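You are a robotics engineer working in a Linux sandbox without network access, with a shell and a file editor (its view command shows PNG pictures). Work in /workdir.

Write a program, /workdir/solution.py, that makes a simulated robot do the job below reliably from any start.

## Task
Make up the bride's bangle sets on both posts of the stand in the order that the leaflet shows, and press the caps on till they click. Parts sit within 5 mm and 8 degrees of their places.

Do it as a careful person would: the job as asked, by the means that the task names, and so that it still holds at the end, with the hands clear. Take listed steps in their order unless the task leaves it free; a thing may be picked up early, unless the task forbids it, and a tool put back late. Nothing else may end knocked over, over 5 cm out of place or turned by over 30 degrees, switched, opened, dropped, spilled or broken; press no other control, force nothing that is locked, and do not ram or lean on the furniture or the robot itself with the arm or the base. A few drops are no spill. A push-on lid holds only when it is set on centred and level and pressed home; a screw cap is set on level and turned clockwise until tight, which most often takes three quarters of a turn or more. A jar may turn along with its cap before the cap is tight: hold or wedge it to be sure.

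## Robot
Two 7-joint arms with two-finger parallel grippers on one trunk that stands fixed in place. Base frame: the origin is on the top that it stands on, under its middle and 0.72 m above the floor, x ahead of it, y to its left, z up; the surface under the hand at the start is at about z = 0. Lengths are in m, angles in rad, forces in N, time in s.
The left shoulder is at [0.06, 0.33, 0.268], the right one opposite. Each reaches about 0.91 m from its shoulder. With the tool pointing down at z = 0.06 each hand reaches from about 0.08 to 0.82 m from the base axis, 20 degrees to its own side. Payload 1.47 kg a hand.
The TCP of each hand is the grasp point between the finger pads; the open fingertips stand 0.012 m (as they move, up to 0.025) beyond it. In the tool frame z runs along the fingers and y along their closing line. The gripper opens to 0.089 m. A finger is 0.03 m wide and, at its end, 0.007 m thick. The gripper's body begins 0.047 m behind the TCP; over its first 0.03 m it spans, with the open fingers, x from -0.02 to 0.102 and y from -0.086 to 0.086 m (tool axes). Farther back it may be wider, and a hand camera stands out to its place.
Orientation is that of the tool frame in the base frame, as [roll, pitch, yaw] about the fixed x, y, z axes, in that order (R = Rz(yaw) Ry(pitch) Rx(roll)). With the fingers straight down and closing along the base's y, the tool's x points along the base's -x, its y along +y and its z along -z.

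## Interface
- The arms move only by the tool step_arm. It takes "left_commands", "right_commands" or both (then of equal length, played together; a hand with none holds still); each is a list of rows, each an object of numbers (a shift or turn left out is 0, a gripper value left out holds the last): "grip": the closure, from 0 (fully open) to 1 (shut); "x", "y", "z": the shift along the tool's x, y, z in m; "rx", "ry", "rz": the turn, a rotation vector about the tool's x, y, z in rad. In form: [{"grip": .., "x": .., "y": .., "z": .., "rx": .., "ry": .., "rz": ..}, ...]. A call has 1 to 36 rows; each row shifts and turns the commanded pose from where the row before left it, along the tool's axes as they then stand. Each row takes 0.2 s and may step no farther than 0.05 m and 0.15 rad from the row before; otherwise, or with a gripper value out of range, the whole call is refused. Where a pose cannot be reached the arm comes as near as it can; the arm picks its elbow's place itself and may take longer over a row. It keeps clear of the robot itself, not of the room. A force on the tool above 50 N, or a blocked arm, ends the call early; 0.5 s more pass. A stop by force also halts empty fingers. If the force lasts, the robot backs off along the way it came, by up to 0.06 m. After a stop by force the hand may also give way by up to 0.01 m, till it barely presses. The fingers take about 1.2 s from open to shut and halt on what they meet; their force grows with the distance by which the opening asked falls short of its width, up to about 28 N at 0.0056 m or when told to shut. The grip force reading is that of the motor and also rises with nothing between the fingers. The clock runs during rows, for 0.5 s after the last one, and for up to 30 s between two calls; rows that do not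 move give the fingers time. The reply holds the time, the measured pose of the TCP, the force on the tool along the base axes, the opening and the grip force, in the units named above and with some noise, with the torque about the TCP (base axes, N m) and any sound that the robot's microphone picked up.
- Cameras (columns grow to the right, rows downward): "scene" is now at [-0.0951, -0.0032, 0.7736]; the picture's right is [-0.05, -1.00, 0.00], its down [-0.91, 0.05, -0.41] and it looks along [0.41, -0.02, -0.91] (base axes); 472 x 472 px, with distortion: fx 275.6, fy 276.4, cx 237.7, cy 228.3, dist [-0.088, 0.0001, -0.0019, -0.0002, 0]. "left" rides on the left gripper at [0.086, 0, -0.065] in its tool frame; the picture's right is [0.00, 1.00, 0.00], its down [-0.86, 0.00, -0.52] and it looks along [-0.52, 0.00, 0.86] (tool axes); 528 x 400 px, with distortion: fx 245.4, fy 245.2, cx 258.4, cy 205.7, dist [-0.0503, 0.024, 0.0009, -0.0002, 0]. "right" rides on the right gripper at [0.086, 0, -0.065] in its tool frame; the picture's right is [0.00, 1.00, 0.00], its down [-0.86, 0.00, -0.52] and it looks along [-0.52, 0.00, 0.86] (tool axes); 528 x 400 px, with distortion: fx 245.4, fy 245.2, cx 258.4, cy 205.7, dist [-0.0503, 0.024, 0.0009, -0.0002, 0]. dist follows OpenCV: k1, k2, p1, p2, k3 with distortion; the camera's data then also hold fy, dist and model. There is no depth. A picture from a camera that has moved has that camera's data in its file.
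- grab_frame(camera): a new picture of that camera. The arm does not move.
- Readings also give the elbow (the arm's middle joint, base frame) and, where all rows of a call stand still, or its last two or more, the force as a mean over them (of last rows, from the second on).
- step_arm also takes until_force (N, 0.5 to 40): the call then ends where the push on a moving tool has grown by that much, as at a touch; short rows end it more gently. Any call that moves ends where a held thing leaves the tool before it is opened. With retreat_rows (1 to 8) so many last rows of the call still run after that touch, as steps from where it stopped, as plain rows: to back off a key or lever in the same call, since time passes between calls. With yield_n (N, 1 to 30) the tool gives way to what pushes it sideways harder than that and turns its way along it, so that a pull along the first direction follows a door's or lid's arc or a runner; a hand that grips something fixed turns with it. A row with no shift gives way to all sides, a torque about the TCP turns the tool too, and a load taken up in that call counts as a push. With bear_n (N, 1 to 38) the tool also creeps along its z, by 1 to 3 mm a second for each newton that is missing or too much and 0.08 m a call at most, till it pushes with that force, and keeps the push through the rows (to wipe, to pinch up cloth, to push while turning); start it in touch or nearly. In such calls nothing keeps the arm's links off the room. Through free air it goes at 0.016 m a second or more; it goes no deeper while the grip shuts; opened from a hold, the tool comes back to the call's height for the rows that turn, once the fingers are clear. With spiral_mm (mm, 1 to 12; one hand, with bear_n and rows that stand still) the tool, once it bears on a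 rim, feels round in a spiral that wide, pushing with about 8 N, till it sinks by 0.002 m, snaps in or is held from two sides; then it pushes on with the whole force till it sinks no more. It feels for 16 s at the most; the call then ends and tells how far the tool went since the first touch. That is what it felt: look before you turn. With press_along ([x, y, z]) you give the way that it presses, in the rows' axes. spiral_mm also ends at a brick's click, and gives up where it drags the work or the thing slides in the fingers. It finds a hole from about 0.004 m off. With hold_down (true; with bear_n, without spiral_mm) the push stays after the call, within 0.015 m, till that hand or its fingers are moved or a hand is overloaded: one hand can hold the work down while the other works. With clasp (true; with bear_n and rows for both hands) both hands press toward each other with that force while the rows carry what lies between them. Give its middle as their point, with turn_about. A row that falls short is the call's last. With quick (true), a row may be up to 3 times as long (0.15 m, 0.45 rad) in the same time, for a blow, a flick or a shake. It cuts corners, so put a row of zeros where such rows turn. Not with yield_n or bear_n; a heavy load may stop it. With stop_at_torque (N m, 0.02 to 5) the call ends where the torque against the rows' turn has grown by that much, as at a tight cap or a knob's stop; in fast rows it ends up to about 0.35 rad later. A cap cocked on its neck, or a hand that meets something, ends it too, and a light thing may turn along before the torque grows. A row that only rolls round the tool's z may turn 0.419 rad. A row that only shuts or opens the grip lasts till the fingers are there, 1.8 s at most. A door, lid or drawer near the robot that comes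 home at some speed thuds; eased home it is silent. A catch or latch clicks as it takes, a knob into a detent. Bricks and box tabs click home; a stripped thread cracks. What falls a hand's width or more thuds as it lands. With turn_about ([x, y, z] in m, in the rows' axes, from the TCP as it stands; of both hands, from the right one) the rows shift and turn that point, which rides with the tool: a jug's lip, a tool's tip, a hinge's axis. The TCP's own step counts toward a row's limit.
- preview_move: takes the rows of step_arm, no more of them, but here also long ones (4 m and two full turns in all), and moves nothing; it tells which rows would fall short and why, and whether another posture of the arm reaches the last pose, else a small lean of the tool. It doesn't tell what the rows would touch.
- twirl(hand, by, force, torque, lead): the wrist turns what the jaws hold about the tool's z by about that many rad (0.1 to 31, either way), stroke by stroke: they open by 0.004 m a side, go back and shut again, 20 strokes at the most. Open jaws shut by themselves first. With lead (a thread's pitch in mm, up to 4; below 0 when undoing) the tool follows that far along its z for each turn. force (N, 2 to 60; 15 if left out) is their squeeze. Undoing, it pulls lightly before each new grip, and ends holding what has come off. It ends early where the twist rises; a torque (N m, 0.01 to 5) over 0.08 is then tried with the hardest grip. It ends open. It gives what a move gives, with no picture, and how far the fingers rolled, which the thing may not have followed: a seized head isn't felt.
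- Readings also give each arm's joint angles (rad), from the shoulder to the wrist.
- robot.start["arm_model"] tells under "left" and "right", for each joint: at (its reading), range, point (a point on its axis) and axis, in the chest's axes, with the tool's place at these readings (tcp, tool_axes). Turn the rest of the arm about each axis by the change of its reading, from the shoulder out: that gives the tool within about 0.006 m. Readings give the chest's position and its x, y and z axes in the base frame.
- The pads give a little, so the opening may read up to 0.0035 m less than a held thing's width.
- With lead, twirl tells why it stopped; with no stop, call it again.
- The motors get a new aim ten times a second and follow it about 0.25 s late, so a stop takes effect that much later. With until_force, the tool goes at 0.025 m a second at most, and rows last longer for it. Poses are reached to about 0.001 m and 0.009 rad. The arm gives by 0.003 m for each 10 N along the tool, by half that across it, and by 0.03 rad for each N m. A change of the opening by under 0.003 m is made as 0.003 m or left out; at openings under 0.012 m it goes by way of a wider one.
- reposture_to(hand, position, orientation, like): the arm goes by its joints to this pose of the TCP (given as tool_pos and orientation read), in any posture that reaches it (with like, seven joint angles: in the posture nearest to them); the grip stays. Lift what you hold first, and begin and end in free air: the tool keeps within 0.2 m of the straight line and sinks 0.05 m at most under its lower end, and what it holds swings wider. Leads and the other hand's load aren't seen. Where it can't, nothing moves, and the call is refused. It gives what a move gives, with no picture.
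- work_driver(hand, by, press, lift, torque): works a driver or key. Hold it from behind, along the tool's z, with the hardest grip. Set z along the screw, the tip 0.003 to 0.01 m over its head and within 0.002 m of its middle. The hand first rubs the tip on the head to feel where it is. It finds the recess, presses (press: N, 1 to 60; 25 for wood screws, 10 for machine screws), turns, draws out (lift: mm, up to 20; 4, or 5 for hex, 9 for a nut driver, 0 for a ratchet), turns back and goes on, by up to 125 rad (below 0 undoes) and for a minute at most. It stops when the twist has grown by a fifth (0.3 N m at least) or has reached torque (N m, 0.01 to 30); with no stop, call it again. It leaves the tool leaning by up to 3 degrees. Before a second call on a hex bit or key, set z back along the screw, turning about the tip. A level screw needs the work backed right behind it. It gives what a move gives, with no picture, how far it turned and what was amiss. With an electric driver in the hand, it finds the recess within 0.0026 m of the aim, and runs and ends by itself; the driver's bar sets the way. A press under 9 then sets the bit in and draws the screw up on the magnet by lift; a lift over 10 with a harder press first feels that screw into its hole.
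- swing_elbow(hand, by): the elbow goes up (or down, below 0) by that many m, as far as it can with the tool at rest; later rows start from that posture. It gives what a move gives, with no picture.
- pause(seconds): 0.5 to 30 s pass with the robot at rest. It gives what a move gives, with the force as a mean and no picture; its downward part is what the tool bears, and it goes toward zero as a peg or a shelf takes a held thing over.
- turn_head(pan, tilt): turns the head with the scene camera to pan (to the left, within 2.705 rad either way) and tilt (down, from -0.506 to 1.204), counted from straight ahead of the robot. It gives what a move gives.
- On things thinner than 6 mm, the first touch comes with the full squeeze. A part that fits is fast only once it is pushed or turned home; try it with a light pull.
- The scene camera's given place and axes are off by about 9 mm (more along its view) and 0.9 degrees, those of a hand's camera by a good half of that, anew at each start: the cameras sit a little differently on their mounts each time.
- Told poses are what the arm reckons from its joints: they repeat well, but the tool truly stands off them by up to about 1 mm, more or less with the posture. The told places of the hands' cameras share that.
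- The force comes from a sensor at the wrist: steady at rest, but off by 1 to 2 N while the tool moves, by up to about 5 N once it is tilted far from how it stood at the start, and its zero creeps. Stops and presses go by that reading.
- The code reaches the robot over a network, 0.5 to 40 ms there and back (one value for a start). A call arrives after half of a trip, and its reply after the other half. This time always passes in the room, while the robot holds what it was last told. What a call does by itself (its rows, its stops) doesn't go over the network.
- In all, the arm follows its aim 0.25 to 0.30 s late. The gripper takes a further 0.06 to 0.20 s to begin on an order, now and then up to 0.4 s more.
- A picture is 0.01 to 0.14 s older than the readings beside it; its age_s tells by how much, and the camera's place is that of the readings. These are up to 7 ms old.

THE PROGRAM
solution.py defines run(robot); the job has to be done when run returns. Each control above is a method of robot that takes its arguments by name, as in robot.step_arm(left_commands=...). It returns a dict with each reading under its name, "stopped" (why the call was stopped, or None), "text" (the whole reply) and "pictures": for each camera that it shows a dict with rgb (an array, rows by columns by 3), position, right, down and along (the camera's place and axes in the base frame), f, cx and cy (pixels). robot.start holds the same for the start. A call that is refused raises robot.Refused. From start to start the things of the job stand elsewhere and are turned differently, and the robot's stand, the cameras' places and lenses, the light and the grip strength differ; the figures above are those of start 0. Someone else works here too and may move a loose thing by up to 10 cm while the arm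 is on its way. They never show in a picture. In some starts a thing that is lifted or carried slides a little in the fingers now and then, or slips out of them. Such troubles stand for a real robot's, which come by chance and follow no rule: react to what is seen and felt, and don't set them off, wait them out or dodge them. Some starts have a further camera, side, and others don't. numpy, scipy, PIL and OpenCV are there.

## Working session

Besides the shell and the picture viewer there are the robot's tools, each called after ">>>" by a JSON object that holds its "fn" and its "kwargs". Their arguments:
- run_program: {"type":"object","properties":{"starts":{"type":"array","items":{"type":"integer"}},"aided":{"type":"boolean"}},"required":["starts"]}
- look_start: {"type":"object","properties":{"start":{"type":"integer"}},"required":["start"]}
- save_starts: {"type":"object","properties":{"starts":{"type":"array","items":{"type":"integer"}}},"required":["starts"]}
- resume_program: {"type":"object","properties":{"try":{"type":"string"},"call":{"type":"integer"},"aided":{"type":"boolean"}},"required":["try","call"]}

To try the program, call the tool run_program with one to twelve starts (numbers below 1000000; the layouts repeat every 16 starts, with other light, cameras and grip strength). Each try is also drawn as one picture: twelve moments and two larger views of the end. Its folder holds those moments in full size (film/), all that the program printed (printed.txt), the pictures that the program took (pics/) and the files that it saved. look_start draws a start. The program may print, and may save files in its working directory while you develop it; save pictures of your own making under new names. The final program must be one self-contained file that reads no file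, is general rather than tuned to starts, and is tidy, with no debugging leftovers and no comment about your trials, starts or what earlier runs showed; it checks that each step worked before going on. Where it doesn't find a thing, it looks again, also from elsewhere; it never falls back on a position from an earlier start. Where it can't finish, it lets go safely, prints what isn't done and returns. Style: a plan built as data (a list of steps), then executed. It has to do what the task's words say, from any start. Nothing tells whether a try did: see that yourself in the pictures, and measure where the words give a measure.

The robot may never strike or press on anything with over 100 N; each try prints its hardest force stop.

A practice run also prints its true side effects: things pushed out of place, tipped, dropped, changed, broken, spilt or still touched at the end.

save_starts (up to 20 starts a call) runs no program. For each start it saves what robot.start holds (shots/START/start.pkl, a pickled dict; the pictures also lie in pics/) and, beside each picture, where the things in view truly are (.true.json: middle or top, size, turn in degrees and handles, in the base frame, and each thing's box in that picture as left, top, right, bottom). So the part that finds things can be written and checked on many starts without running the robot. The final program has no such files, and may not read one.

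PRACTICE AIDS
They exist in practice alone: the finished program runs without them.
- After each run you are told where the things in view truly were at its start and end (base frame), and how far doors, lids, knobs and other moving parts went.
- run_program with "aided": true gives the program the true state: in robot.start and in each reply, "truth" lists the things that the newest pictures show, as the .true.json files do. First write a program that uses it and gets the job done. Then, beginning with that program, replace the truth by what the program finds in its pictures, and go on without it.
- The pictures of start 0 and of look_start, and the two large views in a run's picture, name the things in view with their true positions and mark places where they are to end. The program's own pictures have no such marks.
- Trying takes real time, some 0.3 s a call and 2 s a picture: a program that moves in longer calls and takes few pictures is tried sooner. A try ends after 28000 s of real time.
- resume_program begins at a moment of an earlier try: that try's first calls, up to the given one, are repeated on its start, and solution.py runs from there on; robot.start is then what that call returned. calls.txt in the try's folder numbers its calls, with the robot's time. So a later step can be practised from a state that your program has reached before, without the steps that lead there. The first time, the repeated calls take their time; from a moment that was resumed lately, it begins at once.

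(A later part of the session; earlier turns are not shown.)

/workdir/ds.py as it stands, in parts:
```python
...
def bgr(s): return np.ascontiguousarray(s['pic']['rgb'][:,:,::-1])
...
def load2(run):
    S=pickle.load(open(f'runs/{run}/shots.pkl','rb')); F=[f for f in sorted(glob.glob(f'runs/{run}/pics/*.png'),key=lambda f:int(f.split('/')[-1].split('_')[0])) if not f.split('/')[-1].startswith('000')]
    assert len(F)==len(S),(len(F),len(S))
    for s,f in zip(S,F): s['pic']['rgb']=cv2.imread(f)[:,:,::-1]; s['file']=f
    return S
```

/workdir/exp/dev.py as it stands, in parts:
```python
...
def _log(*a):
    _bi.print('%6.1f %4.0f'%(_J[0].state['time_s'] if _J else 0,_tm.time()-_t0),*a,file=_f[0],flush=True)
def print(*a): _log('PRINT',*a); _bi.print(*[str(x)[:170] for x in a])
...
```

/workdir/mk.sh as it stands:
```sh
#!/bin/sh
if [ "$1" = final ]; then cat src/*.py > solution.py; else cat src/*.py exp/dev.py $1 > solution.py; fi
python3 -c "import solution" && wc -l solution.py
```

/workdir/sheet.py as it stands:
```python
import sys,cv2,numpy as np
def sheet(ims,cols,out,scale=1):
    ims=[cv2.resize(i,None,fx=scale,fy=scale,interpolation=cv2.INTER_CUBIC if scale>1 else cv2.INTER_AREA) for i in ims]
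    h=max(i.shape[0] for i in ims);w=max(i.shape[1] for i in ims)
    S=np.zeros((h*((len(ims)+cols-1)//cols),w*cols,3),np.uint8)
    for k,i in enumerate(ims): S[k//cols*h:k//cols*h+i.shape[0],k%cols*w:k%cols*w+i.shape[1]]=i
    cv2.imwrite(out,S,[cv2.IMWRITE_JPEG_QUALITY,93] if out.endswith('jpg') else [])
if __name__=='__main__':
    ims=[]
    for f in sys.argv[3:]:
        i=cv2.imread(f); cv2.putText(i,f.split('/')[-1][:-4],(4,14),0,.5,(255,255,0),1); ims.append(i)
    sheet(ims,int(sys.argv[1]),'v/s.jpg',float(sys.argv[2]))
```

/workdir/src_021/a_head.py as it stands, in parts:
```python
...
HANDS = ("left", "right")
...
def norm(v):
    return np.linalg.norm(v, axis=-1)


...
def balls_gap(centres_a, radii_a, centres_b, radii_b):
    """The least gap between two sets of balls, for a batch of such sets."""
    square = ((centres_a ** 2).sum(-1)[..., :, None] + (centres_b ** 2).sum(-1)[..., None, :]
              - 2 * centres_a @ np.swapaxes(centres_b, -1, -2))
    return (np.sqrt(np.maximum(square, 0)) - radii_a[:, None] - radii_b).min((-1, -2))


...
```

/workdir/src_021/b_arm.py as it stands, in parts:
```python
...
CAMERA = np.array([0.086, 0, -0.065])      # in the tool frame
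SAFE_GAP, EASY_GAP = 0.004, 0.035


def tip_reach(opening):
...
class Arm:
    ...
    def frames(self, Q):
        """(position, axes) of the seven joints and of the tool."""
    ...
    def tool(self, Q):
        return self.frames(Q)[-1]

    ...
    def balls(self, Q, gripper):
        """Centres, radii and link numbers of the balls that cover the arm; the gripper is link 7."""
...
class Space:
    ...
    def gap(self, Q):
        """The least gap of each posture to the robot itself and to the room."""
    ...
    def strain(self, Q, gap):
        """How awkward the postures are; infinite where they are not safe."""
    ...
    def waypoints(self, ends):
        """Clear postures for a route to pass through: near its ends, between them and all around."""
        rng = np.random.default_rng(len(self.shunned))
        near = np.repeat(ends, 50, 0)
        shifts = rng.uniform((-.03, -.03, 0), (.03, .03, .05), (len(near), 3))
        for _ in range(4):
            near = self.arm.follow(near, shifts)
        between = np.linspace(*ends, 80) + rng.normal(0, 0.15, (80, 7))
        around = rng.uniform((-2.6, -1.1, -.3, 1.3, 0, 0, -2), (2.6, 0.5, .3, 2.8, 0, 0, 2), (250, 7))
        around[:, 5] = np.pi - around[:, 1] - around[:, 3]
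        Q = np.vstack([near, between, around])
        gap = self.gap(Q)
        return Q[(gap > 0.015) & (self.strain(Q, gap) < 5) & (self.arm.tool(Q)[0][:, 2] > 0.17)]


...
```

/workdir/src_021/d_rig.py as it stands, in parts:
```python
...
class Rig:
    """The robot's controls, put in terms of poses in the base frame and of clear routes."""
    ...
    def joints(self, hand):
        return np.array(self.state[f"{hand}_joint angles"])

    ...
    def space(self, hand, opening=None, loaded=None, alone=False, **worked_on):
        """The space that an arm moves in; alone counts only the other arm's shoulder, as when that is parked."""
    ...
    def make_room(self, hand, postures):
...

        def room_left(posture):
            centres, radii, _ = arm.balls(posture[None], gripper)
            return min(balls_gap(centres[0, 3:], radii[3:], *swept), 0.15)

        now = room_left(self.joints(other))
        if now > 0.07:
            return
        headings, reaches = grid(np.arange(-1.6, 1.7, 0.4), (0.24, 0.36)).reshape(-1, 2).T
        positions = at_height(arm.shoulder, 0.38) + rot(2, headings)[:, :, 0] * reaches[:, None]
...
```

View /workdir/v/s.jpg

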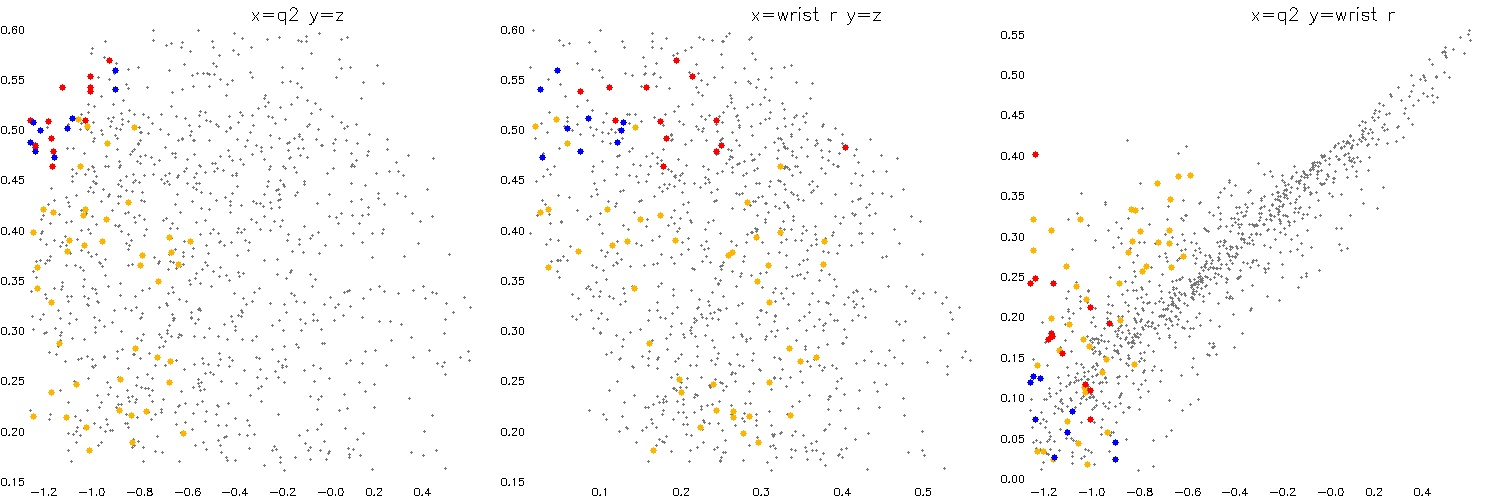

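```bash
cd /workdir && python3 plan_test.py > /tmp/before.txt; python3 - <<'E'
def rep(f,a,b):
    s=open(f).read(); assert s.count(a)==1,(f,a,s.count(a)); open(f,'w').write(s.replace(a,b))
rep('src/b_arm.py','''        gap = self.gap(Q)
        return Q[(gap > 0.015) & (self.strain(Q, gap) < 5) & (self.arm.tool(Q)[0][:, 2] > 0.17)]
''','''        gap, height = self.gap(Q), self.arm.tool(Q)[0][:, 2]
        return Q[(gap > 0.015) & (self.strain(Q, gap) < 5) & (height > 0.17) & (height < HIGHEST)]
''')
rep('src/b_arm.py','''SAFE_GAP, EASY_GAP = 0.004, 0.035
''','''SAFE_GAP, EASY_GAP = 0.004, 0.035
HIGHEST = 0.44                             # with the tool higher up, the robot may pick a posture of its own
''')
rep('src/b_arm.py','(2.6, 0.5, .3, 2.8, 0, 0, 2), (250, 7))','(2.6, 0.5, .3, 2.8, 0, 0, 2), (400, 7))')
rep('src/d_rig.py','''        def room_left(posture):
            centres, radii, _ = arm.balls(posture[None], gripper)
            return min(balls_gap(centres[0, 3:], radii[3:], *swept), 0.15)

        now = room_left(self.joints(other))
        if now > 0.07:
            return
''','''        def room_left(posture, balls=swept):
            centres, radii, _ = arm.balls(posture[None], gripper)
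            return min(balls_gap(centres[0, 3:], radii[3:], *balls), 0.15)

        now, at_outset = room_left(self.joints(other)), room_left(self.joints(other), (centres[0], radii))
        if now > np.clip(at_outset - 0.003, 0.045, 0.07):
            return
''')
E
python3 plan_test.py > /tmp/after.txt; for f in before after; do echo $f; awk '{n=gsub(/TROUBLE/,""); m=gsub(/NOGRASP/,""); printf "%s%s/%sT%dG%d ", $1,$4,$6,n,m}' /tmp/$f.txt; echo; done; grep -o "TROUBLE[^;]*" /tmp/after.txt
cat >> exp/dev.py <<'E'
_call0=Rig.call
def _call1(s,control,**k):
    h=k.get('hand'); q0=h and s.joints(h); sp=h and s.space(h)
    r=_call0(s,control,**k)
    odd=[l for l in s.state['text'].split('\n') if not l.startswith(('left_','right_','time_s','chest','head pan','stops so'))]
    if any('leant' in l for l in odd): print('LEANT',control,odd,[s.joints(x).round(2) for x in HANDS])
    elif odd: _log('TEXT',odd)
    if control=='reposture_to':
        a=s.arms[h]; q1=s.joints(h); d=max(norm(u[0]-v[0])[0] for u,v in zip(a.frames(np.array([k['like']])),a.frames(q1[None])))
        _log('HOP',h,'%.0f %.0f'%(d*1e3,sp.gap(np.linspace(q0,q1,12)).min()*1e3),q1.round(2))
    return r
Rig.call=_call1
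E
./mk.sh
```

```text
before
0:56/7sT0G0 1:59/9sT0G0 2:53/7sT0G0 3:55/8sT0G0 4:57/6sT0G0 5:55/7sT0G0 6:56/7sT0G0 7:45/6sT0G0 8:56/7sT0G0 9:45/6sT0G0 10:51/8sT0G0 11:58/9sT0G0 [-1.44/-1.33T0G0 12:57/9sT0G0 13:56/7sT0G0 14:56/7sT0G0 15:45/6sT0G0 
after
0:56/8sT0G0 1:55/9sT0G0 2:53/8sT0G0 3:55/8sT0G0 4:57/7sT0G0 5:55/7sT0G0 6:54/7sT0G0 7:45/6sT0G0 8:56/7sT0G0 9:45/6sT0G0 10:51/8sT0G0 11:58/9sT0G0 [-1.44/-1.33T0G0 12:54/9sT0G0 13:56/7sT0G0 14:53/7sT0G0 15:45/6sT0G0 
1656 solution.py
```

>>> {"fn": "run_program", "kwargs": {"starts": [27035,25017,40010,40014,40011,40001,40002,40003,40013,40005,40007,40015]}}

```text
start 27035: the program ran to its end; ended at 476 s after 361 calls; force stops 0; side effects: none; picture: runs/033_start27035/film.png
truly, at the start (base frame, m): kara bangle middle [0.076, 0.159, 0.008], turned 95.0 degrees; kara bangle middle [0.55, -0.195, 0.008], turned 126.0 degrees; lac bangle middle [0.164, -0.033, 0.006], turned 27.0 degrees; lac bangle middle [0.425, 0.482, 0.006], turned -176.0 degrees; lac bangle middle [0.233, -0.352, 0.006], turned 31.0 degrees; lac bangle middle [0.204, 0.267, 0.006], turned 141.0 degrees; pearl bangle middle [0.018, -0.105, 0.006], turned -30.0 degrees; pearl bangle middle [0.392, 0.091, 0.006], turned -115.0 degrees; lac bangle middle [0.321, -0.212, 0.006], turned -85.0 degrees; lac bangle middle [0.126, 0.513, 0.006], turned 29.0 degrees; kara bangle middle [0.397, 0.381, 0.008], turned -23.0 degrees; kara bangle middle [0.172, 0.085, 0.008], turned -103.0 degrees; post cap middle [0.411, 0.215, 0.013], turned 86.0 degrees; post cap middle [0.309, -0.088, 0.013], turned -82.0 degrees; candle middle [0.385, 0.645, 0.039], turned 180.0 degrees; candle middle [0.445, 0.645, 0.039], turned 180.0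 degrees
truly, at the end (base frame, m): kara bangle middle [0.276, 0.142, 0.028], turned 156.0 degrees; kara bangle middle [0.276, 0.025, 0.092], turned -159.0 degrees; lac bangle middle [0.274, 0.027, 0.042], turned 30.0 degrees; lac bangle middle [0.276, 0.025, 0.078], turned 124.0 degrees; lac bangle middle [0.276, 0.142, 0.054], turned -30.0 degrees; lac bangle middle [0.276, 0.028, 0.054], turned 156.0 degrees; pearl bangle middle [0.275, 0.143, 0.066], turned -164.0 degrees; pearl bangle middle [0.276, 0.026, 0.066], turned -130.0 degrees; lac bangle middle [0.275, 0.143, 0.042], turned -70.0 degrees; lac bangle middle [0.275, 0.143, 0.078], turned -32.0 degrees; kara bangle middle [0.275, 0.143, 0.092], turned -54.0 degrees; kara bangle middle [0.275, 0.027, 0.028], turned -62.0 degrees; post cap middle [0.275, 0.143, 0.116], turned 40.0 degrees; post cap middle [0.275, 0.027, 0.116], turned -82.0 degrees; bridal bangle stand middle [0.275, 0.085, 0.057], turned -90.0 degrees; leaflet middle [0.616, 0.131, 0.133], turned -93.0 degrees
The leaflet shows, from the bottom up: gold, red, green, pearl, red, gold
Both bangle sets are made up.

start 25017: the program ran to its end; ended at 487 s after 384 calls; force stops 0; side effects: none; picture: runs/033_start25017/film.png
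truly, at the start (base frame, m): kara bangle middle [0.229, -0.317, 0.008], turned -50.0 degrees; kara bangle middle [0.171, -0.577, 0.008], turned 97.0 degrees; lac bangle middle [0.109, -0.846, 0.006], turned 32.0 degrees; lac bangle middle [0.34, -0.113, 0.006], turned 24.0 degrees; lac bangle middle [0.251, -0.678, 0.006], turned 168.0 degrees; lac bangle middle [0.106, -0.225, 0.006], turned 48.0 degrees; pearl bangle middle [0.06, -0.629, 0.006], turned 133.0 degrees; pearl bangle middle [0.355, -0.212, 0.006], turned 159.0 degrees; lac bangle middle [0.264, -0.956, 0.006], turned 166.0 degrees; lac bangle middle [0.141, -0.07, 0.006], turned 96.0 degrees; kara bangle middle [0.385, -0.402, 0.008], turned -80.0 degrees; kara bangle middle [0.409, -0.644, 0.008], turned -56.0 degrees; post cap middle [0.155, -0.457, 0.013], turned -42.0 degrees; post cap middle [0.341, -0.773, 0.013], turned 101.0 degrees; candle middle [0.385, 0.045, 0.039], turned 180.0 degrees; candle middle [0.445, 0.045, 0.039], turned 180.0 degrees
truly, at the end (base frame, m): kara bangle middle [0.274, -0.458, 0.092], turned -83.0 degrees; kara bangle middle [0.275, -0.573, 0.028], turned -171.0 degrees; lac bangle middle [0.274, -0.574, 0.042], turned 46.0 degrees; lac bangle middle [0.274, -0.458, 0.042], turned -49.0 degrees; lac bangle middle [0.274, -0.574, 0.054], turned -165.0 degrees; lac bangle middle [0.276, -0.457, 0.054], turned 2.0 degrees; pearl bangle middle [0.273, -0.573, 0.066], turned -167.0 degrees; pearl bangle middle [0.274, -0.457, 0.066], turned 86.0 degrees; lac bangle middle [0.275, -0.574, 0.078], turned -180.0 degrees; lac bangle middle [0.275, -0.459, 0.078], turned 90.0 degrees; kara bangle middle [0.275, -0.458, 0.028], turned -108.0 degrees; kara bangle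 middle [0.273, -0.573, 0.092], turned -57.0 degrees; post cap middle [0.184, -0.395, 0.013], turned -40.0 degrees; post cap middle [0.275, -0.573, 0.116], turned 56.0 degrees; bridal bangle stand middle [0.275, -0.515, 0.057], turned -90.0 degrees; henna night plate middle [0.305, 0.325, 0.011], turned -90.0 degrees
The leaflet shows, from the bottom up: gold, red, green, pearl, red, gold
press a cap onto the right post: the fingers missed the cap part
press a cap onto the left post: the fingers met something on their way down
press a cap onto the left post: the fingers met something on their way down
press a cap onto the left post: the fingers met something on their way down
press a cap onto the left post: the fingers met something on their way down
press a cap onto the left post: the fingers met something on their way down
press a cap onto the left post: the fingers met something on their way down
press a cap onto the left post: the fingers met something on their way down
press a cap onto the left post: the fingers met something on their way down
press a cap onto the left post: the fingers met something on their way down
press a cap onto the left post: the fingers met something on their way down
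Not done: press a cap onto the left post

start 40010: the program ran to its end; ended at 469 s after 357 calls; force stops 0; side effects: none; picture: runs/033_start40010/film.png
truly, at the start (base frame, m): kara bangle middle [0.05, 0.134, 0.008], turned 80.0 degrees; kara bangle middle [0.178, -0.12, 0.008], turned -30.0 degrees; lac bangle middle [0.292, -0.132, 0.006], turned -115.0 degrees; lac bangle middle [0.323, 0.351, 0.006], turned -62.0 degrees; lac bangle middle [0.27, -0.36, 0.006], turned 117.0 degrees; lac bangle middle [0.443, 0.49, 0.006], turned 50.0 degrees; pearl bangle middle [0.415, -0.11, 0.006], turned 128.0 degrees; pearl bangle middle [0.388, 0.234, 0.006], turned 46.0 degrees; lac bangle middle [0.402, -0.01, 0.006], turned 166.0 degrees; lac bangle middle [0.079, 0.497, 0.006], turned -112.0 degrees; kara bangle middle [0.393, 0.096, 0.008], turned 137.0 degrees; kara bangle middle [0.296, -0.229, 0.008], turned -70.0 degrees; post cap middle [0.152, 0.06, 0.013], turned 102.0 degrees; post cap middle [0.056, -0.203, 0.013], turned 44.0 degrees; candle middle [0.445, 0.645, 0.039], turned 180.0 degrees; candle middle [0.385, 0.645, 0.039], turned 180.0 degrees
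truly, at the end (base frame, m): kara bangle middle [0.275, 0.142, 0.028], turned 50.0 degrees; kara bangle middle [0.274, 0.027, 0.092], turned -31.0 degrees; lac bangle middle [0.275, 0.027, 0.078], turned -116.0 degrees; lac bangle middle [0.274, 0.143, 0.042], turned -107.0 degrees; lac bangle middle [0.275, 0.028, 0.054], turned 178.0 degrees; lac bangle middle [0.275, 0.143, 0.054], turned -30.0 degrees; pearl bangle middle [0.274, 0.026, 0.066], turned 162.0 degrees; pearl bangle middle [0.275, 0.144, 0.066], turned 30.0 degrees; lac bangle middle [0.274, 0.026, 0.042], turned -175.0 degrees; lac bangle middle [0.275, 0.143, 0.078], turned 178.0 degrees; kara bangle middle [0.275, 0.027, 0.028], turned -178.0 degrees; kara bangle middle [0.274, 0.143, 0.092], turned -55.0 degrees; post cap middle [0.275, 0.143, 0.116], turned 82.0 degrees; post cap middle [0.275, 0.027, 0.116], turned 47.0 degrees; bridal bangle stand middle [0.275, 0.085, 0.057], turned -90.0 degrees; candle middle [0.385, 0.645, 0.039], turned 180.0 degrees
The leaflet shows, from the bottom up: gold, red, green, pearl, red, gold
press a cap onto the right post: the fingers missed the cap part
Both bangle sets are made up.

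start 40014: the program ran to its end; ended at 449 s after 347 calls; force stops 0; side effects: none; picture: runs/033_start40014/film.png
truly, at the start (base frame, m): kara bangle middle [0.094, 0.499, 0.008], turned -178.0 degrees; kara bangle middle [0.231, -0.283, 0.008], turned -28.0 degrees; lac bangle middle [0.471, -0.182, 0.006], turned -161.0 degrees; lac bangle middle [0.148, 0.203, 0.006], turned 111.0 degrees; lac bangle middle [0.425, -0.303, 0.006], turned 173.0 degrees; lac bangle middle [0.388, 0.364, 0.006], turned -175.0 degrees; pearl bangle middle [0.131, 0.114, 0.006], turned 179.0 degrees; pearl bangle middle [0.184, 0.345, 0.006], turned -170.0 degrees; lac bangle middle [0.418, -0.017, 0.006], turned 139.0 degrees; lac bangle middle [0.226, 0.44, 0.006], turned -94.0 degrees; kara bangle middle [0.402, 0.182, 0.008], turned -111.0 degrees; kara bangle middle [0.12, -0.105, 0.008], turned -84.0 degrees; post cap middle [0.1, 0.005, 0.013], turned -29.0 degrees; leaflet middle [0.614, 0.1, 0.133], turned -85.0 degrees; bridal bangle stand middle [0.275, 0.085, 0.057], turned -90.0 degrees; candle middle [0.385, 0.645, 0.039], turned -180.0 degrees
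truly, at the end (base frame, m): kara bangle middle [0.275, 0.144, 0.092], turned 122.0 degrees; kara bangle middle [0.275, 0.027, 0.092], turned -43.0 degrees; lac bangle middle [0.276, 0.026, 0.078], turned -101.0 degrees; lac bangle middle [0.276, 0.144, 0.042], turned 155.0 degrees; lac bangle middle [0.275, 0.144, 0.054], turned -127.0 degrees; lac bangle middle [0.275, 0.028, 0.054], turned 126.0 degrees; pearl bangle middle [0.275, 0.027, 0.066], turned -137.0 degrees; pearl bangle middle [0.275, 0.143, 0.066], turned -125.0 degrees; lac bangle middle [0.274, 0.028, 0.042], turned 167.0 degrees; lac bangle middle [0.275, 0.143, 0.078], turned -169.0 degrees; kara bangle middle [0.274, 0.027, 0.028], turned -79.0 degrees; kara bangle middle [0.274, 0.143, 0.028], turned -67.0 degrees; post cap middle [0.275, 0.027, 0.116], turned 30.0 degrees; post cap middle [0.275, 0.143, 0.116], turned 63.0 degrees; bridal bangle stand middle [0.275, 0.085, 0.057], turned -90.0 degrees; leaflet middle [0.614, 0.1, 0.133], turned -85.0 degrees
The leaflet shows, from the bottom up: gold, red, green, pearl, red, gold
Both bangle sets are made up.

start 40011: the program ran to its end; ended at 484 s after 358 calls; force stops 0; side effects: none; picture: runs/033_start40011/film.png
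truly, at the start (base frame, m): kara bangle middle [0.076, 0.159, 0.008], turned 95.0 degrees; kara bangle middle [0.55, -0.195, 0.008], turned 126.0 degrees; lac bangle middle [0.164, -0.033, 0.006], turned 27.0 degrees; lac bangle middle [0.425, 0.482, 0.006], turned -176.0 degrees; lac bangle middle [0.233, -0.352, 0.006], turned 31.0 degrees; lac bangle middle [0.204, 0.267, 0.006], turned 141.0 degrees; pearl bangle middle [0.018, -0.105, 0.006], turned -30.0 degrees; pearl bangle middle [0.392, 0.091, 0.006], turned -115.0 degrees; lac bangle middle [0.321, -0.212, 0.006], turned -85.0 degrees; lac bangle middle [0.126, 0.513, 0.006], turned 29.0 degrees; kara bangle middle [0.397, 0.381, 0.008], turned -23.0 degrees; kara bangle middle [0.172, 0.085, 0.008], turned -103.0 degrees; post cap middle [0.411, 0.215, 0.013], turned 86.0 degrees; post cap middle [0.309, -0.088, 0.013], turned -82.0 degrees; bridal bangle stand middle [0.275, 0.085, 0.057], turned -90.0 degrees; leaflet middle [0.616, 0.131, 0.133], turned -93.0 degrees
truly, at the end (base frame, m): kara bangle middle [0.276, 0.143, 0.028], turned 156.0 degrees; kara bangle middle [0.275, 0.026, 0.092], turned -159.0 degrees; lac bangle middle [0.275, 0.028, 0.042], turned 24.0 degrees; lac bangle middle [0.275, 0.026, 0.078], turned 124.0 degrees; lac bangle middle [0.276, 0.142, 0.054], turned -30.0 degrees; lac bangle middle [0.275, 0.027, 0.054], turned 157.0 degrees; pearl bangle middle [0.274, 0.143, 0.066], turned 180.0 degrees; pearl bangle middle [0.274, 0.026, 0.066], turned -130.0 degrees; lac bangle middle [0.275, 0.145, 0.042], turned -69.0 degrees; lac bangle middle [0.275, 0.143, 0.078], turned -31.0 degrees; kara bangle middle [0.275, 0.143, 0.092], turned -54.0 degrees; kara bangle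 middle [0.274, 0.027, 0.028], turned -62.0 degrees; post cap middle [0.275, 0.143, 0.116], turned 55.0 degrees; post cap middle [0.275, 0.027, 0.116], turned -82.0 degrees; bridal bangle stand middle [0.275, 0.085, 0.057], turned -90.0 degrees; leaflet middle [0.616, 0.131, 0.133], turned -93.0 degrees
The leaflet shows, from the bottom up: gold, red, green, pearl, red, gold
thread bangle 4 onto the left post: no clear route for the left arm
Both bangle sets are made up.

start 40001: the program ran to its end; ended at 455 s after 347 calls; force stops 0; side effects: none; picture: runs/033_start40001/film.png
truly, at the start (base frame, m): kara bangle middle [0.172, 0.175, 0.008], turned 142.0 degrees; kara bangle middle [0.247, -0.182, 0.008], turned -58.0 degrees; lac bangle middle [0.521, -0.233, 0.006], turned 7.0 degrees; lac bangle middle [0.311, 0.293, 0.006], turned 108.0 degrees; lac bangle middle [0.413, -0.076, 0.006], turned 118.0 degrees; lac bangle middle [0.334, 0.452, 0.006], turned -20.0 degrees; pearl bangle middle [0.316, -0.386, 0.006], turned 167.0 degrees; pearl bangle middle [0.423, 0.153, 0.006], turned 168.0 degrees; lac bangle middle [0.214, -0.33, 0.006], turned -32.0 degrees; lac bangle middle [0.005, 0.216, 0.006], turned -90.0 degrees; kara bangle middle [0.409, 0.304, 0.008], turned -78.0 degrees; kara bangle middle [0.102, -0.076, 0.008], turned 47.0 degrees; post cap middle [0.416, 0.023, 0.013], turned 107.0 degrees; post cap middle [0.367, -0.181, 0.013], turned 150.0 degrees; bridal bangle stand middle [0.275, -0.015, 0.057], turned -90.0 degrees; leaflet middle [0.6, 0.073, 0.133], turned -85.0 degrees
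truly, at the end (base frame, m): kara bangle middle [0.275, 0.043, 0.028], turned 154.0 degrees; kara bangle middle [0.277, -0.073, 0.028], turned 32.0 degrees; lac bangle middle [0.276, -0.073, 0.078], turned 82.0 degrees; lac bangle middle [0.276, 0.043, 0.042], turned 106.0 degrees; lac bangle middle [0.275, -0.074, 0.054], turned 119.0 degrees; lac bangle middle [0.276, 0.043, 0.054], turned -50.0 degrees; pearl bangle middle [0.277, 0.043, 0.066], turned -149.0 degrees; pearl bangle middle [0.276, -0.074, 0.066], turned 168.0 degrees; lac bangle middle [0.275, -0.074, 0.042], turned -77.0 degrees; lac bangle middle [0.277, 0.042, 0.078], turned 1.0 degrees; kara bangle middle [0.276, 0.043, 0.092], turned -152.0 degrees; kara bangle middle [0.276, -0.073, 0.092], turned 106.0 degrees; post cap middle [0.276, 0.043, 0.116], turned 76.0 degrees; post cap middle [0.275, -0.073, 0.116], turned -180.0 degrees; bridal bangle stand middle [0.276, -0.015, 0.057], turned -90.0 degrees; leaflet middle [0.6, 0.073, 0.133], turned -85.0 degrees
The leaflet shows, from the bottom up: gold, red, green, pearl, red, gold
Both bangle sets are made up.

start 40002: the program ran to its end; ended at 451 s after 341 calls; force stops 0; side effects: none; picture: runs/033_start40002/film.png
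truly, at the start (base frame, m): kara bangle middle [0.247, 0.255, 0.008], turned -152.0 degrees; kara bangle middle [0.405, -0.006, 0.008], turned -113.0 degrees; lac bangle middle [0.341, -0.373, 0.006], turned 68.0 degrees; lac bangle middle [0.137, -0.002, 0.006], turned 118.0 degrees; lac bangle middle [0.097, -0.431, 0.006], turned 67.0 degrees; lac bangle middle [0.238, 0.405, 0.006], turned 133.0 degrees; pearl bangle middle [0.14, -0.129, 0.006], turned 131.0 degrees; pearl bangle middle [0.429, 0.102, 0.006], turned 28.0 degrees; lac bangle middle [0.211, -0.324, 0.006], turned -64.0 degrees; lac bangle middle [0.049, 0.108, 0.006], turned -99.0 degrees; kara bangle middle [0.428, 0.206, 0.008], turned -156.0 degrees; kara bangle middle [0.331, -0.27, 0.008], turned 162.0 degrees; post cap middle [0.287, 0.152, 0.013], turned 170.0 degrees; post cap middle [0.414, -0.169, 0.013], turned 152.0 degrees; leaflet middle [0.612, -0.01, 0.133], turned -91.0 degrees; bridal bangle stand middle [0.275, -0.015, 0.057], turned -90.0 degrees
truly, at the end (base frame, m): kara bangle middle [0.275, 0.042, 0.028], turned -152.0 degrees; kara bangle middle [0.276, -0.073, 0.028], turned -121.0 degrees; lac bangle middle [0.276, 0.043, 0.078], turned 147.0 degrees; lac bangle middle [0.276, -0.073, 0.042], turned 105.0 degrees; lac bangle middle [0.276, -0.074, 0.054], turned 106.0 degrees; lac bangle middle [0.275, 0.044, 0.054], turned 103.0 degrees; pearl bangle middle [0.275, -0.072, 0.066], turned 87.0 degrees; pearl bangle middle [0.275, 0.043, 0.066], turned -32.0 degrees; lac bangle middle [0.275, -0.073, 0.078], turned -110.0 degrees; lac bangle middle [0.276, 0.042, 0.042], turned 35.0 degrees; kara bangle middle [0.276, 0.043, 0.092], turned -174.0 degrees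; kara bangle middle [0.275, -0.072, 0.092], turned 177.0 degrees; post cap middle [0.275, 0.043, 0.116], turned 84.0 degrees; post cap middle [0.275, -0.073, 0.116], turned 166.0 degrees; bridal bangle stand middle [0.275, -0.015, 0.057], turned -90.0 degrees; leaflet middle [0.612, -0.01, 0.133], turned -91.0 degrees
The leaflet shows, from the bottom up: gold, red, green, pearl, red, gold
Both bangle sets are made up.

start 40003: the program ran to its end; ended at 449 s after 350 calls; force stops 0; side effects: none; picture: runs/033_start40003/film.png
truly, at the start (base frame, m): kara bangle middle [0.015, 0.181, 0.008], turned -51.0 degrees; lac bangle middle [0.434, -0.215, 0.006], turned 95.0 degrees; lac bangle middle [0.443, 0.337, 0.006], turned 86.0 degrees; lac bangle middle [0.331, -0.382, 0.006], turned -89.0 degrees; lac bangle middle [0.218, 0.291, 0.006], turned -111.0 degrees; pearl bangle middle [0.11, -0.202, 0.006], turned -5.0 degrees; pearl bangle middle [0.404, 0.104, 0.006], turned 176.0 degrees; lac bangle middle [0.314, -0.185, 0.006], turned -121.0 degrees; lac bangle middle [0.232, 0.172, 0.006], turned 26.0 degrees; kara bangle middle [0.553, 0.261, 0.008], turned -45.0 degrees; kara bangle middle [0.212, -0.194, 0.008], turned 2.0 degrees; post cap middle [0.342, 0.21, 0.013], turned 90.0 degrees; post cap middle [0.135, 0.031, 0.013], turned -118.0 degrees; leaflet middle [0.616, -0.029, 0.133], turned -90.0 degrees; candle middle [0.445, 0.545, 0.039], turned 180.0 degrees; candle middle [0.385, 0.545, 0.039], turned 180.0 degrees
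truly, at the end (base frame, m): kara bangle middle [0.274, 0.043, 0.028], turned 25.0 degrees; kara bangle middle [0.275, -0.073, 0.092], turned 82.0 degrees; lac bangle middle [0.275, -0.074, 0.078], turned 109.0 degrees; lac bangle middle [0.274, 0.043, 0.078], turned 41.0 degrees; lac bangle middle [0.276, -0.073, 0.054], turned -29.0 degrees; lac bangle middle [0.276, 0.043, 0.054], turned -67.0 degrees; pearl bangle middle [0.276, -0.074, 0.066], turned -80.0 degrees; pearl bangle middle [0.274, 0.043, 0.066], turned 162.0 degrees; lac bangle middle [0.275, -0.074, 0.042], turned -44.0 degrees; lac bangle middle [0.275, 0.042, 0.042], turned 25.0 degrees; kara bangle middle [0.274, 0.042, 0.092], turned -150.0 degrees; kara bangle middle [0.274, -0.073, 0.028], turned -43.0 degrees; post cap middle [0.275, 0.043, 0.116], turned 150.0 degrees; post cap middle [0.275, -0.073, 0.116], turned -118.0 degrees; bridal bangle stand middle [0.275, -0.015, 0.057], turned -90.0 degrees; leaflet middle [0.616, -0.029, 0.133], turned -90.0 degrees
The leaflet shows, from the bottom up: gold, red, green, pearl, red, gold
Both bangle sets are made up.

start 40013: the program ran to its end; ended at 485 s after 356 calls; force stops 0; side effects: none; picture: runs/033_start40013/film.png
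truly, at the start (base frame, m): kara bangle middle [0.12, -0.07, 0.008], turned -62.0 degrees; kara bangle middle [0.242, -0.262, 0.008], turned 124.0 degrees; lac bangle middle [0.444, -0.163, 0.006], turned -20.0 degrees; lac bangle middle [0.438, 0.256, 0.006], turned -107.0 degrees; lac bangle middle [0.456, -0.272, 0.006], turned -41.0 degrees; lac bangle middle [0.25, 0.155, 0.006], turned 53.0 degrees; pearl bangle middle [0.25, -0.419, 0.006], turned 6.0 degrees; pearl bangle middle [0.138, 0.154, 0.006], turned -161.0 degrees; lac bangle middle [0.133, -0.437, 0.006], turned -60.0 degrees; lac bangle middle [0.317, 0.294, 0.006], turned -75.0 degrees; kara bangle middle [0.202, 0.325, 0.008], turned 145.0 degrees; kara bangle middle [0.404, -0.04, 0.008], turned -150.0 degrees; post cap middle [0.121, 0.035, 0.013], turned -127.0 degrees; post cap middle [0.535, -0.379, 0.013], turned 17.0 degrees; bridal bangle stand middle [0.275, -0.015, 0.057], turned -90.0 degrees; leaflet middle [0.626, 0.021, 0.133], turned -89.0 degrees
truly, at the end (base frame, m): kara bangle middle [0.274, 0.042, 0.028], turned -42.0 degrees; kara bangle middle [0.274, -0.072, 0.092], turned 139.0 degrees; lac bangle middle [0.275, -0.072, 0.042], turned -36.0 degrees; lac bangle middle [0.275, -0.072, 0.078], turned -121.0 degrees; lac bangle middle [0.276, 0.044, 0.054], turned 0.0 degrees; lac bangle middle [0.276, -0.074, 0.054], turned -36.0 degrees; pearl bangle middle [0.275, 0.042, 0.066], turned 36.0 degrees; pearl bangle middle [0.275, -0.073, 0.066], turned -165.0 degrees; lac bangle middle [0.276, 0.043, 0.078], turned 14.0 degrees; lac bangle middle [0.274, 0.043, 0.042], turned -105.0 degrees; kara bangle middle [0.276, 0.042, 0.092], turned -180.0 degrees; kara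 bangle middle [0.274, -0.073, 0.028], turned 164.0 degrees; post cap middle [0.275, -0.073, 0.116], turned -172.0 degrees; post cap middle [0.275, 0.043, 0.116], turned 151.0 degrees; bridal bangle stand middle [0.275, -0.015, 0.057], turned -90.0 degrees; leaflet middle [0.626, 0.021, 0.133], turned -89.0 degrees
The leaflet shows, from the bottom up: gold, red, green, pearl, red, gold
thread bangle 1 onto the left post: the gold part has left the fingers
Both bangle sets are made up.

start 40005: the program ran to its end; ended at 463 s after 352 calls; force stops 0; side effects: none; picture: runs/033_start40005/film.png
truly, at the start (base frame, m): kara bangle middle [0.1, 0.097, 0.008], turned 82.0 degrees; kara bangle middle [0.453, -0.093, 0.008], turned 118.0 degrees; lac bangle middle [0.298, -0.414, 0.006], turned -165.0 degrees; lac bangle middle [0.33, 0.209, 0.006], turned -52.0 degrees; lac bangle middle [0.453, -0.37, 0.006], turned 102.0 degrees; lac bangle middle [0.449, 0.202, 0.006], turned -21.0 degrees; pearl bangle middle [0.298, -0.303, 0.006], turned 165.0 degrees; pearl bangle middle [0.361, 0.069, 0.006], turned 39.0 degrees; lac bangle middle [0.176, -0.194, 0.006], turned -3.0 degrees; lac bangle middle [0.171, 0.265, 0.006], turned -155.0 degrees; kara bangle middle [0.223, 0.068, 0.008], turned -17.0 degrees; kara bangle middle [0.255, -0.571, 0.008], turned -80.0 degrees; post cap middle [0.109, -0.092, 0.013], turned 179.0 degrees; post cap middle [0.187, -0.422, 0.013], turned -127.0 degrees; leaflet middle [0.613, -0.111, 0.133], turned -90.0 degrees; bridal bangle stand middle [0.275, -0.115, 0.057], turned -90.0 degrees
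truly, at the end (base frame, m): kara bangle middle [0.274, -0.173, 0.092], turned 7.0 degrees; kara bangle middle [0.274, -0.174, 0.028], turned 78.0 degrees; lac bangle middle [0.275, -0.172, 0.078], turned -90.0 degrees; lac bangle middle [0.274, -0.057, 0.042], turned -83.0 degrees; lac bangle middle [0.274, -0.173, 0.054], turned 146.0 degrees; lac bangle middle [0.275, -0.056, 0.054], turned -35.0 degrees; pearl bangle middle [0.276, -0.173, 0.066], turned -179.0 degrees; pearl bangle middle [0.275, -0.058, 0.066], turned 25.0 degrees; lac bangle middle [0.274, -0.172, 0.042], turned -61.0 degrees; lac bangle middle [0.275, -0.058, 0.078], turned -110.0 degrees; kara bangle middle [0.275, -0.058, 0.028], turned -63.0 degrees; kara bangle middle [0.274, -0.058, 0.092], turned 9.0 degrees; post cap middle [0.275, -0.173, 0.116], turned 178.0 degrees; post cap middle [0.275, -0.057, 0.116], turned -52.0 degrees; bridal bangle stand middle [0.275, -0.115, 0.057], turned -90.0 degrees; leaflet middle [0.613, -0.111, 0.133], turned -90.0 degrees
The leaflet shows, from the bottom up: gold, red, green, pearl, red, gold
Both bangle sets are made up.

start 40007: the program ran to its end; ended at 421 s after 320 calls; force stops 0; side effects: none; picture: runs/033_start40007/film.png
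truly, at the start (base frame, m): kara bangle middle [0.13, -0.632, 0.008], turned -48.0 degrees; kara bangle middle [0.265, -0.862, 0.008], turned -53.0 degrees; lac bangle middle [0.213, -0.983, 0.006], turned -49.0 degrees; lac bangle middle [0.206, -0.278, 0.006], turned -48.0 degrees; lac bangle middle [0.436, -0.84, 0.006], turned 55.0 degrees; lac bangle middle [0.275, -0.391, 0.006], turned 107.0 degrees; pearl bangle middle [0.409, -0.658, 0.006], turned -48.0 degrees; pearl bangle middle [0.447, -0.337, 0.006], turned -3.0 degrees; lac bangle middle [0.318, -0.142, 0.006], turned 175.0 degrees; kara bangle middle [0.043, -0.951, 0.008], turned -160.0 degrees; post cap middle [0.499, -0.246, 0.013], turned -50.0 degrees; post cap middle [0.134, -0.807, 0.013], turned 172.0 degrees; candle middle [0.445, -0.055, 0.039], turned 180.0 degrees; candle middle [0.445, 0.005, 0.039], turned 180.0 degrees; candle middle [0.385, -0.055, 0.039], turned 180.0 degrees; candle middle [0.385, 0.005, 0.039], turned 180.0 degrees
truly, at the end (base frame, m): kara bangle middle [0.274, -0.673, 0.028], turned 11.0 degrees; kara bangle middle [0.274, -0.673, 0.092], turned -9.0 degrees; lac bangle middle [0.274, -0.674, 0.042], turned -19.0 degrees; lac bangle middle [0.274, -0.557, 0.042], turned -121.0 degrees; lac bangle middle [0.275, -0.673, 0.054], turned 54.0 degrees; lac bangle middle [0.275, -0.557, 0.054], turned 48.0 degrees; pearl bangle middle [0.275, -0.673, 0.066], turned -34.0 degrees; pearl bangle middle [0.275, -0.557, 0.066], turned -78.0 degrees; lac bangle middle [0.276, -0.673, 0.078], turned -121.0 degrees; lac bangle middle [0.275, -0.557, 0.078], turned -170.0 degrees; kara bangle middle [0.276, -0.556, 0.028], turned 166.0 degrees; kara bangle middle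 [0.275, -0.558, 0.092], turned -115.0 degrees; post cap middle [0.275, -0.557, 0.116], turned -111.0 degrees; post cap middle [0.275, -0.673, 0.116], turned -143.0 degrees; bridal bangle stand middle [0.275, -0.615, 0.057], turned -90.0 degrees; leaflet middle [0.613, -0.607, 0.133], turned -94.0 degrees
The leaflet shows, from the bottom up: gold, red, green, pearl, red, gold
Both bangle sets are made up.

start 40015: the program ran to its end; ended at 465 s after 352 calls; force stops 0; side effects: none; picture: runs/033_start40015/film.png
truly, at the start (base frame, m): kara bangle middle [0.282, -0.28, 0.008], turned 143.0 degrees; kara bangle middle [0.232, -0.756, 0.008], turned -108.0 degrees; lac bangle middle [0.388, -0.552, 0.006], turned -172.0 degrees; lac bangle middle [0.319, -0.159, 0.006], turned -141.0 degrees; lac bangle middle [0.373, -0.441, 0.006], turned -67.0 degrees; lac bangle middle [0.055, -0.105, 0.006], turned 135.0 degrees; pearl bangle middle [0.353, -0.674, 0.006], turned 160.0 degrees; pearl bangle middle [0.219, -0.136, 0.006], turned -87.0 degrees; lac bangle middle [0.122, -0.828, 0.006], turned -92.0 degrees; lac bangle middle [0.232, 0.005, 0.006], turned -74.0 degrees; kara bangle middle [0.04, -0.44, 0.008], turned 80.0 degrees; kara bangle middle [0.417, -0.843, 0.008], turned -161.0 degrees; post cap middle [0.067, -0.214, 0.013], turned 116.0 degrees; post cap middle [0.101, -0.612, 0.013], turned -8.0 degrees; candle middle [0.395, 0.095, 0.039], turned -180.0 degrees; candle middle [0.335, 0.095, 0.039], turned -180.0 degrees
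truly, at the end (base frame, m): kara bangle middle [0.226, -0.407, 0.028], turned 71.0 degrees; kara bangle middle [0.224, -0.523, 0.092], turned -33.0 degrees; lac bangle middle [0.226, -0.523, 0.042], turned -113.0 degrees; lac bangle middle [0.226, -0.408, 0.042], turned -169.0 degrees; lac bangle middle [0.225, -0.524, 0.054], turned -73.0 degrees; lac bangle middle [0.224, -0.407, 0.054], turned 150.0 degrees; pearl bangle middle [0.226, -0.524, 0.066], turned 175.0 degrees; pearl bangle middle [0.226, -0.407, 0.066], turned -147.0 degrees; lac bangle middle [0.225, -0.524, 0.078], turned -32.0 degrees; lac bangle middle [0.225, -0.407, 0.078], turned -28.0 degrees; kara bangle middle [0.225, -0.408, 0.092], turned -75.0 degrees; post cap middle [0.225, -0.523, 0.116], turned -5.0 degrees; post cap middle [0.225, -0.407, 0.116], turned 64.0 degrees; bridal bangle stand middle [0.225, -0.465, 0.057], turned -90.0 degrees; leaflet middle [0.56, -0.399, 0.133], turned -95.0 degrees; henna night plate middle [0.255, 0.375, 0.011], turned -90.0 degrees
The leaflet shows, from the bottom up: gold, red, green, pearl, red, gold
press a cap onto the right post: the fingers missed the cap part
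Both bangle sets are made up.
```

```bash
cd /workdir && ./mk.sh final; cat runs/033_*/log.txt | grep -c LEANT; cat runs/033_*/log.txt | grep TEXT | cut -c13- | sed 's/[0-9.]\+/N/g' | sort | uniq -c | sort -rn | cut -c1-260 | head -20; echo; grep -c HOP runs/033_*/log.txt | cut -d: -f2 | tr '\n' ' '; echo; grep HOP runs/033_*/log.txt | sed 's/.*start//; s/.log.txt.*HOP//' > /tmp/h; sort -k3,3nr /tmp/h | head -6; echo; sort -k4,4n /tmp/h | head -8
```

```text
1590 solution.py
0
   1642 TEXT ["right joints allow a turn about the tool's z of: [N, -N]"]
    837 TEXT ["left joints allow a turn about the tool's z of: [N, -N]"]
     27 TEXT ["right joints allow a turn about the tool's z of: [N, -N]", "stopped in row N (right hand): the force on the tool changed by as much as was asked; the commanded pose now lies on the row's line, as far along as the tool got"]
     16 TEXT ["right joints allow a turn about the tool's z of: [N, -N]", 'heard: snap']
      9 TEXT ["left joints allow a turn about the tool's z of: [N, -N]", "stopped in row N (left hand): the force on the tool changed by as much as was asked; the commanded pose now lies on the row's line, as far along as the tool got"]
      7 TEXT ["left joints allow a turn about the tool's z of: [N, -N]", 'heard: snap']
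      1 TEXT ["left joints allow a turn about the tool's z of: [N, -N]", 'stopped in row N (left hand): the held thing left the tool; the commanded pose is now the measured one']

72 86 79 73 77 75 59 76 86 82 76 73 
40003 left 31 18 [ 2.71 -1.08 -0.69  2.84 -0.53  1.5   0.4 ]
40003 left 27 23 [ 2.44 -1.15 -0.6   2.8  -0.18  1.53  0.08]
25017 right 23 45 [ 1.03 -1.07 -0.79  2.79 -0.6   1.51  0.5 ]
27035 right 22 5 [ 2.64 -1.18 -0.79  2.85 -0.73  1.4  -2.28]
40007 right 22 44 [ 1.16 -1.04 -0.67  2.84 -0.51  1.48  0.42]
40003 left 20 18 [ 2.08 -1.05 -0.22  2.77  0.05  1.44  0.59]

40003 right 1 -39 [ 0.31  0.25  0.38  1.56 -0.09  1.35 -2.5 ]
40003 right 1 -39 [ 0.32  0.25  0.36  1.56 -0.09  1.35 -1.5 ]
40003 right 1 -39 [ 0.33  0.24  0.35  1.57 -0.08  1.35 -0.5 ]
40005 right 5 -39 [ 1.42 -0.39 -0.86  2.13 -0.3   1.29 -2.51]
40005 right 9 -39 [ 1.29 -0.34 -0.76  2.13 -0.24  1.27 -0.52]
40005 right 9 -39 [ 1.36 -0.36 -0.82  2.13 -0.27  1.28 -1.52]
40007 right 1 -39 [-1.46 -0.27 -0.08  2.09 -0.02  1.32 -0.5 ]
40007 right 2 -39 [-1.37 -0.27 -0.16  2.09 -0.04  1.32 -2.49]
```

```bash
cd /workdir && grep -v -E "TEXT|fit_post" runs/033_start25017/log.txt | tail -72 | head -36 | cut -c1-250; awk '$4>-30' /tmp/h | sort -k4,4n | head -12; python3 - <<'E'
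from ds import *
S=load2('033_start25017'); sheet([cv2.resize(bgr(s),(440,333)) for s in S[-10:-7]],3,'v/s.jpg')
E
```

```text
 402.1  512 look_for_parts {'cap': 1} 0
 402.1  513 choose_grasp cap [ 0.1849 -0.3944  0.    ] 1 ('right', 0.0, 0.4, 3.8)
 407.4  517 HOP right 7 39 [ 0.65 -0.99 -1.    2.62 -0.55  1.62 -2.45]
 408.1  518 look 57 right ['look_again', 'look_for_parts']
 408.1  518 look_for_parts {'cap': 1} 0
 411.4  523 call step_arm stopped in row 6 (right hand): the force on the tool changed by as much as was asked; the commanded pose now lies on the row's line, as far along as the tool got None [array([-0.1,  0.2,  0.7]), array([-0.4,  0.1,  0.6])] [0
 411.4  523 move right off [-0.1 -0.3 -9.9] F [-0.4  0.1  0.6]
 412.9  526 PRINT press a cap onto the left post: the fingers met something on their way down
 412.9  527 choose_grasp cap [ 0.1841 -0.3949  0.    ] 1 ('right', 0.0, 0.4, 3.9)
 415.0  528 HOP right 7 38 [ 0.64 -0.99 -1.    2.62 -0.55  1.62 -2.45]
 415.7  530 look 58 right ['look_again', 'look_for_parts']
 415.7  530 look_for_parts {'cap': 1} 0
 419.2  536 call step_arm stopped in row 6 (right hand): the force on the tool changed by as much as was asked; the commanded pose now lies on the row's line, as far along as the tool got None [array([-0.2,  0.1,  0.7]), array([-0.8,  0.3,  1.2])] [0
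 419.2  536 move right off [ -0.7  -0.3 -10.2] F [-0.8  0.3  1.2]
 420.7  538 PRINT press a cap onto the left post: the fingers met something on their way down
 420.7  539 choose_grasp cap [ 0.184  -0.3949  0.    ] 1 ('right', 0.0, 0.4, 4.8)
 422.9  541 HOP right 7 38 [ 0.65 -0.99 -1.    2.62 -0.55  1.62 -2.45]
 423.6  542 look 59 right ['look_again', 'look_for_parts']
 423.6  542 look_for_parts {'cap': 1} 0
 426.9  547 call step_arm stopped in row 6 (right hand): the force on the tool changed by as much as was asked; the commanded pose now lies on the row's line, as far along as the tool got None [array([-0.1,  0.2,  0.9]), array([-0.1,  0. ,  0.5])] [0
 426.9  547 move right off [-0.3 -0.3 -9.9] F [-0.1  0.   0.5]
 428.4  550 PRINT press a cap onto the left post: the fingers met something on their way down
 428.4  550 choose_grasp cap [ 0.1841 -0.395   0.    ] 1 ('right', 0.0, 0.4, 5.4)
 430.8  552 HOP right 4 36 [ 0.5  -1.01 -1.    2.64 -0.53  1.6  -2.32]
 431.5  553 look 60 right ['look_again', 'look_for_parts']
 431.5  554 look_for_parts {'cap': 1} 0
 434.9  560 call step_arm stopped in row 7 (right hand): the force on the tool changed by as much as was asked; the commanded pose now lies on the row's line, as far along as the tool got None [array([-0.3,  0.1,  0.8]), array([-0.2,  0.9,  1.4])] [0
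 434.9  560 move right off [ -0.6   0.1 -10.3] F [-0.2  0.9  1.4]
 436.5  563 PRINT press a cap onto the left post: the fingers met something on their way down
 436.5  563 choose_grasp cap [ 0.184  -0.3947  0.    ] 1 ('right', 0.0, 0.4, 5.0)
 439.1  566 HOP right 5 35 [ 0.7  -0.9  -0.94  2.63 -0.53  1.6  -2.64]
 439.9  567 look 61 right ['look_again', 'look_for_parts']
 439.9  567 look_for_parts {'cap': 1} 0
 443.4  574 call step_arm stopped in row 7 (right hand): the force on the tool changed by as much as was asked; the commanded pose now lies on the row's line, as far along as the tool got None [array([-0.1,  0.2,  0.8]), array([-0.6,  0.7,  1.7])] [0
 443.4  574 move right off [-0.6 -0.2 -6.9] F [-0.6  0.7  1.7]
 445.0  578 PRINT press a cap onto the left post: the fingers met something on their way down
40011 right 14 3 [ 2.7  -0.99 -0.38  2.33 -0.32  1.75 -2.56]
40011 right 18 3 [ 2.59 -1.15 -0.76  2.85 -0.7   1.37 -2.59]
27035 right 17 5 [ 2.74 -0.99 -0.4   2.33 -0.34  1.76 -2.27]
27035 right 22 5 [ 2.64 -1.18 -0.79  2.85 -0.73  1.4  -2.28]
40002 right 1 5 [-0.21 -0.87 -0.71  2.78 -0.45  1.54  0.3 ]
40010 right 2 5 [ 0.98 -0.18 -0.14  2.29 -0.    1.03  0.29]
40011 right 6 5 [ 1.72 -0.4  -0.35  2.31 -0.44  1.2  -2.1 ]
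40002 right 2 6 [ 0.71 -0.24  0.08  2.46  0.31  1.22  0.63]
40011 right 16 7 [ 2.7  -1.   -0.54  2.27 -0.46  1.78 -2.68]
27035 right 10 8 [ 1.92 -0.56 -0.55  2.4  -0.44  1.31 -2.  ]
27035 right 1 11 [ 0.59  0.03 -0.02  2.11 -0.2   0.99 -0.7 ]
27035 right 19 13 [ 2.8  -0.94 -0.7   2.14 -0.56  1.78 -2.5 ]
```

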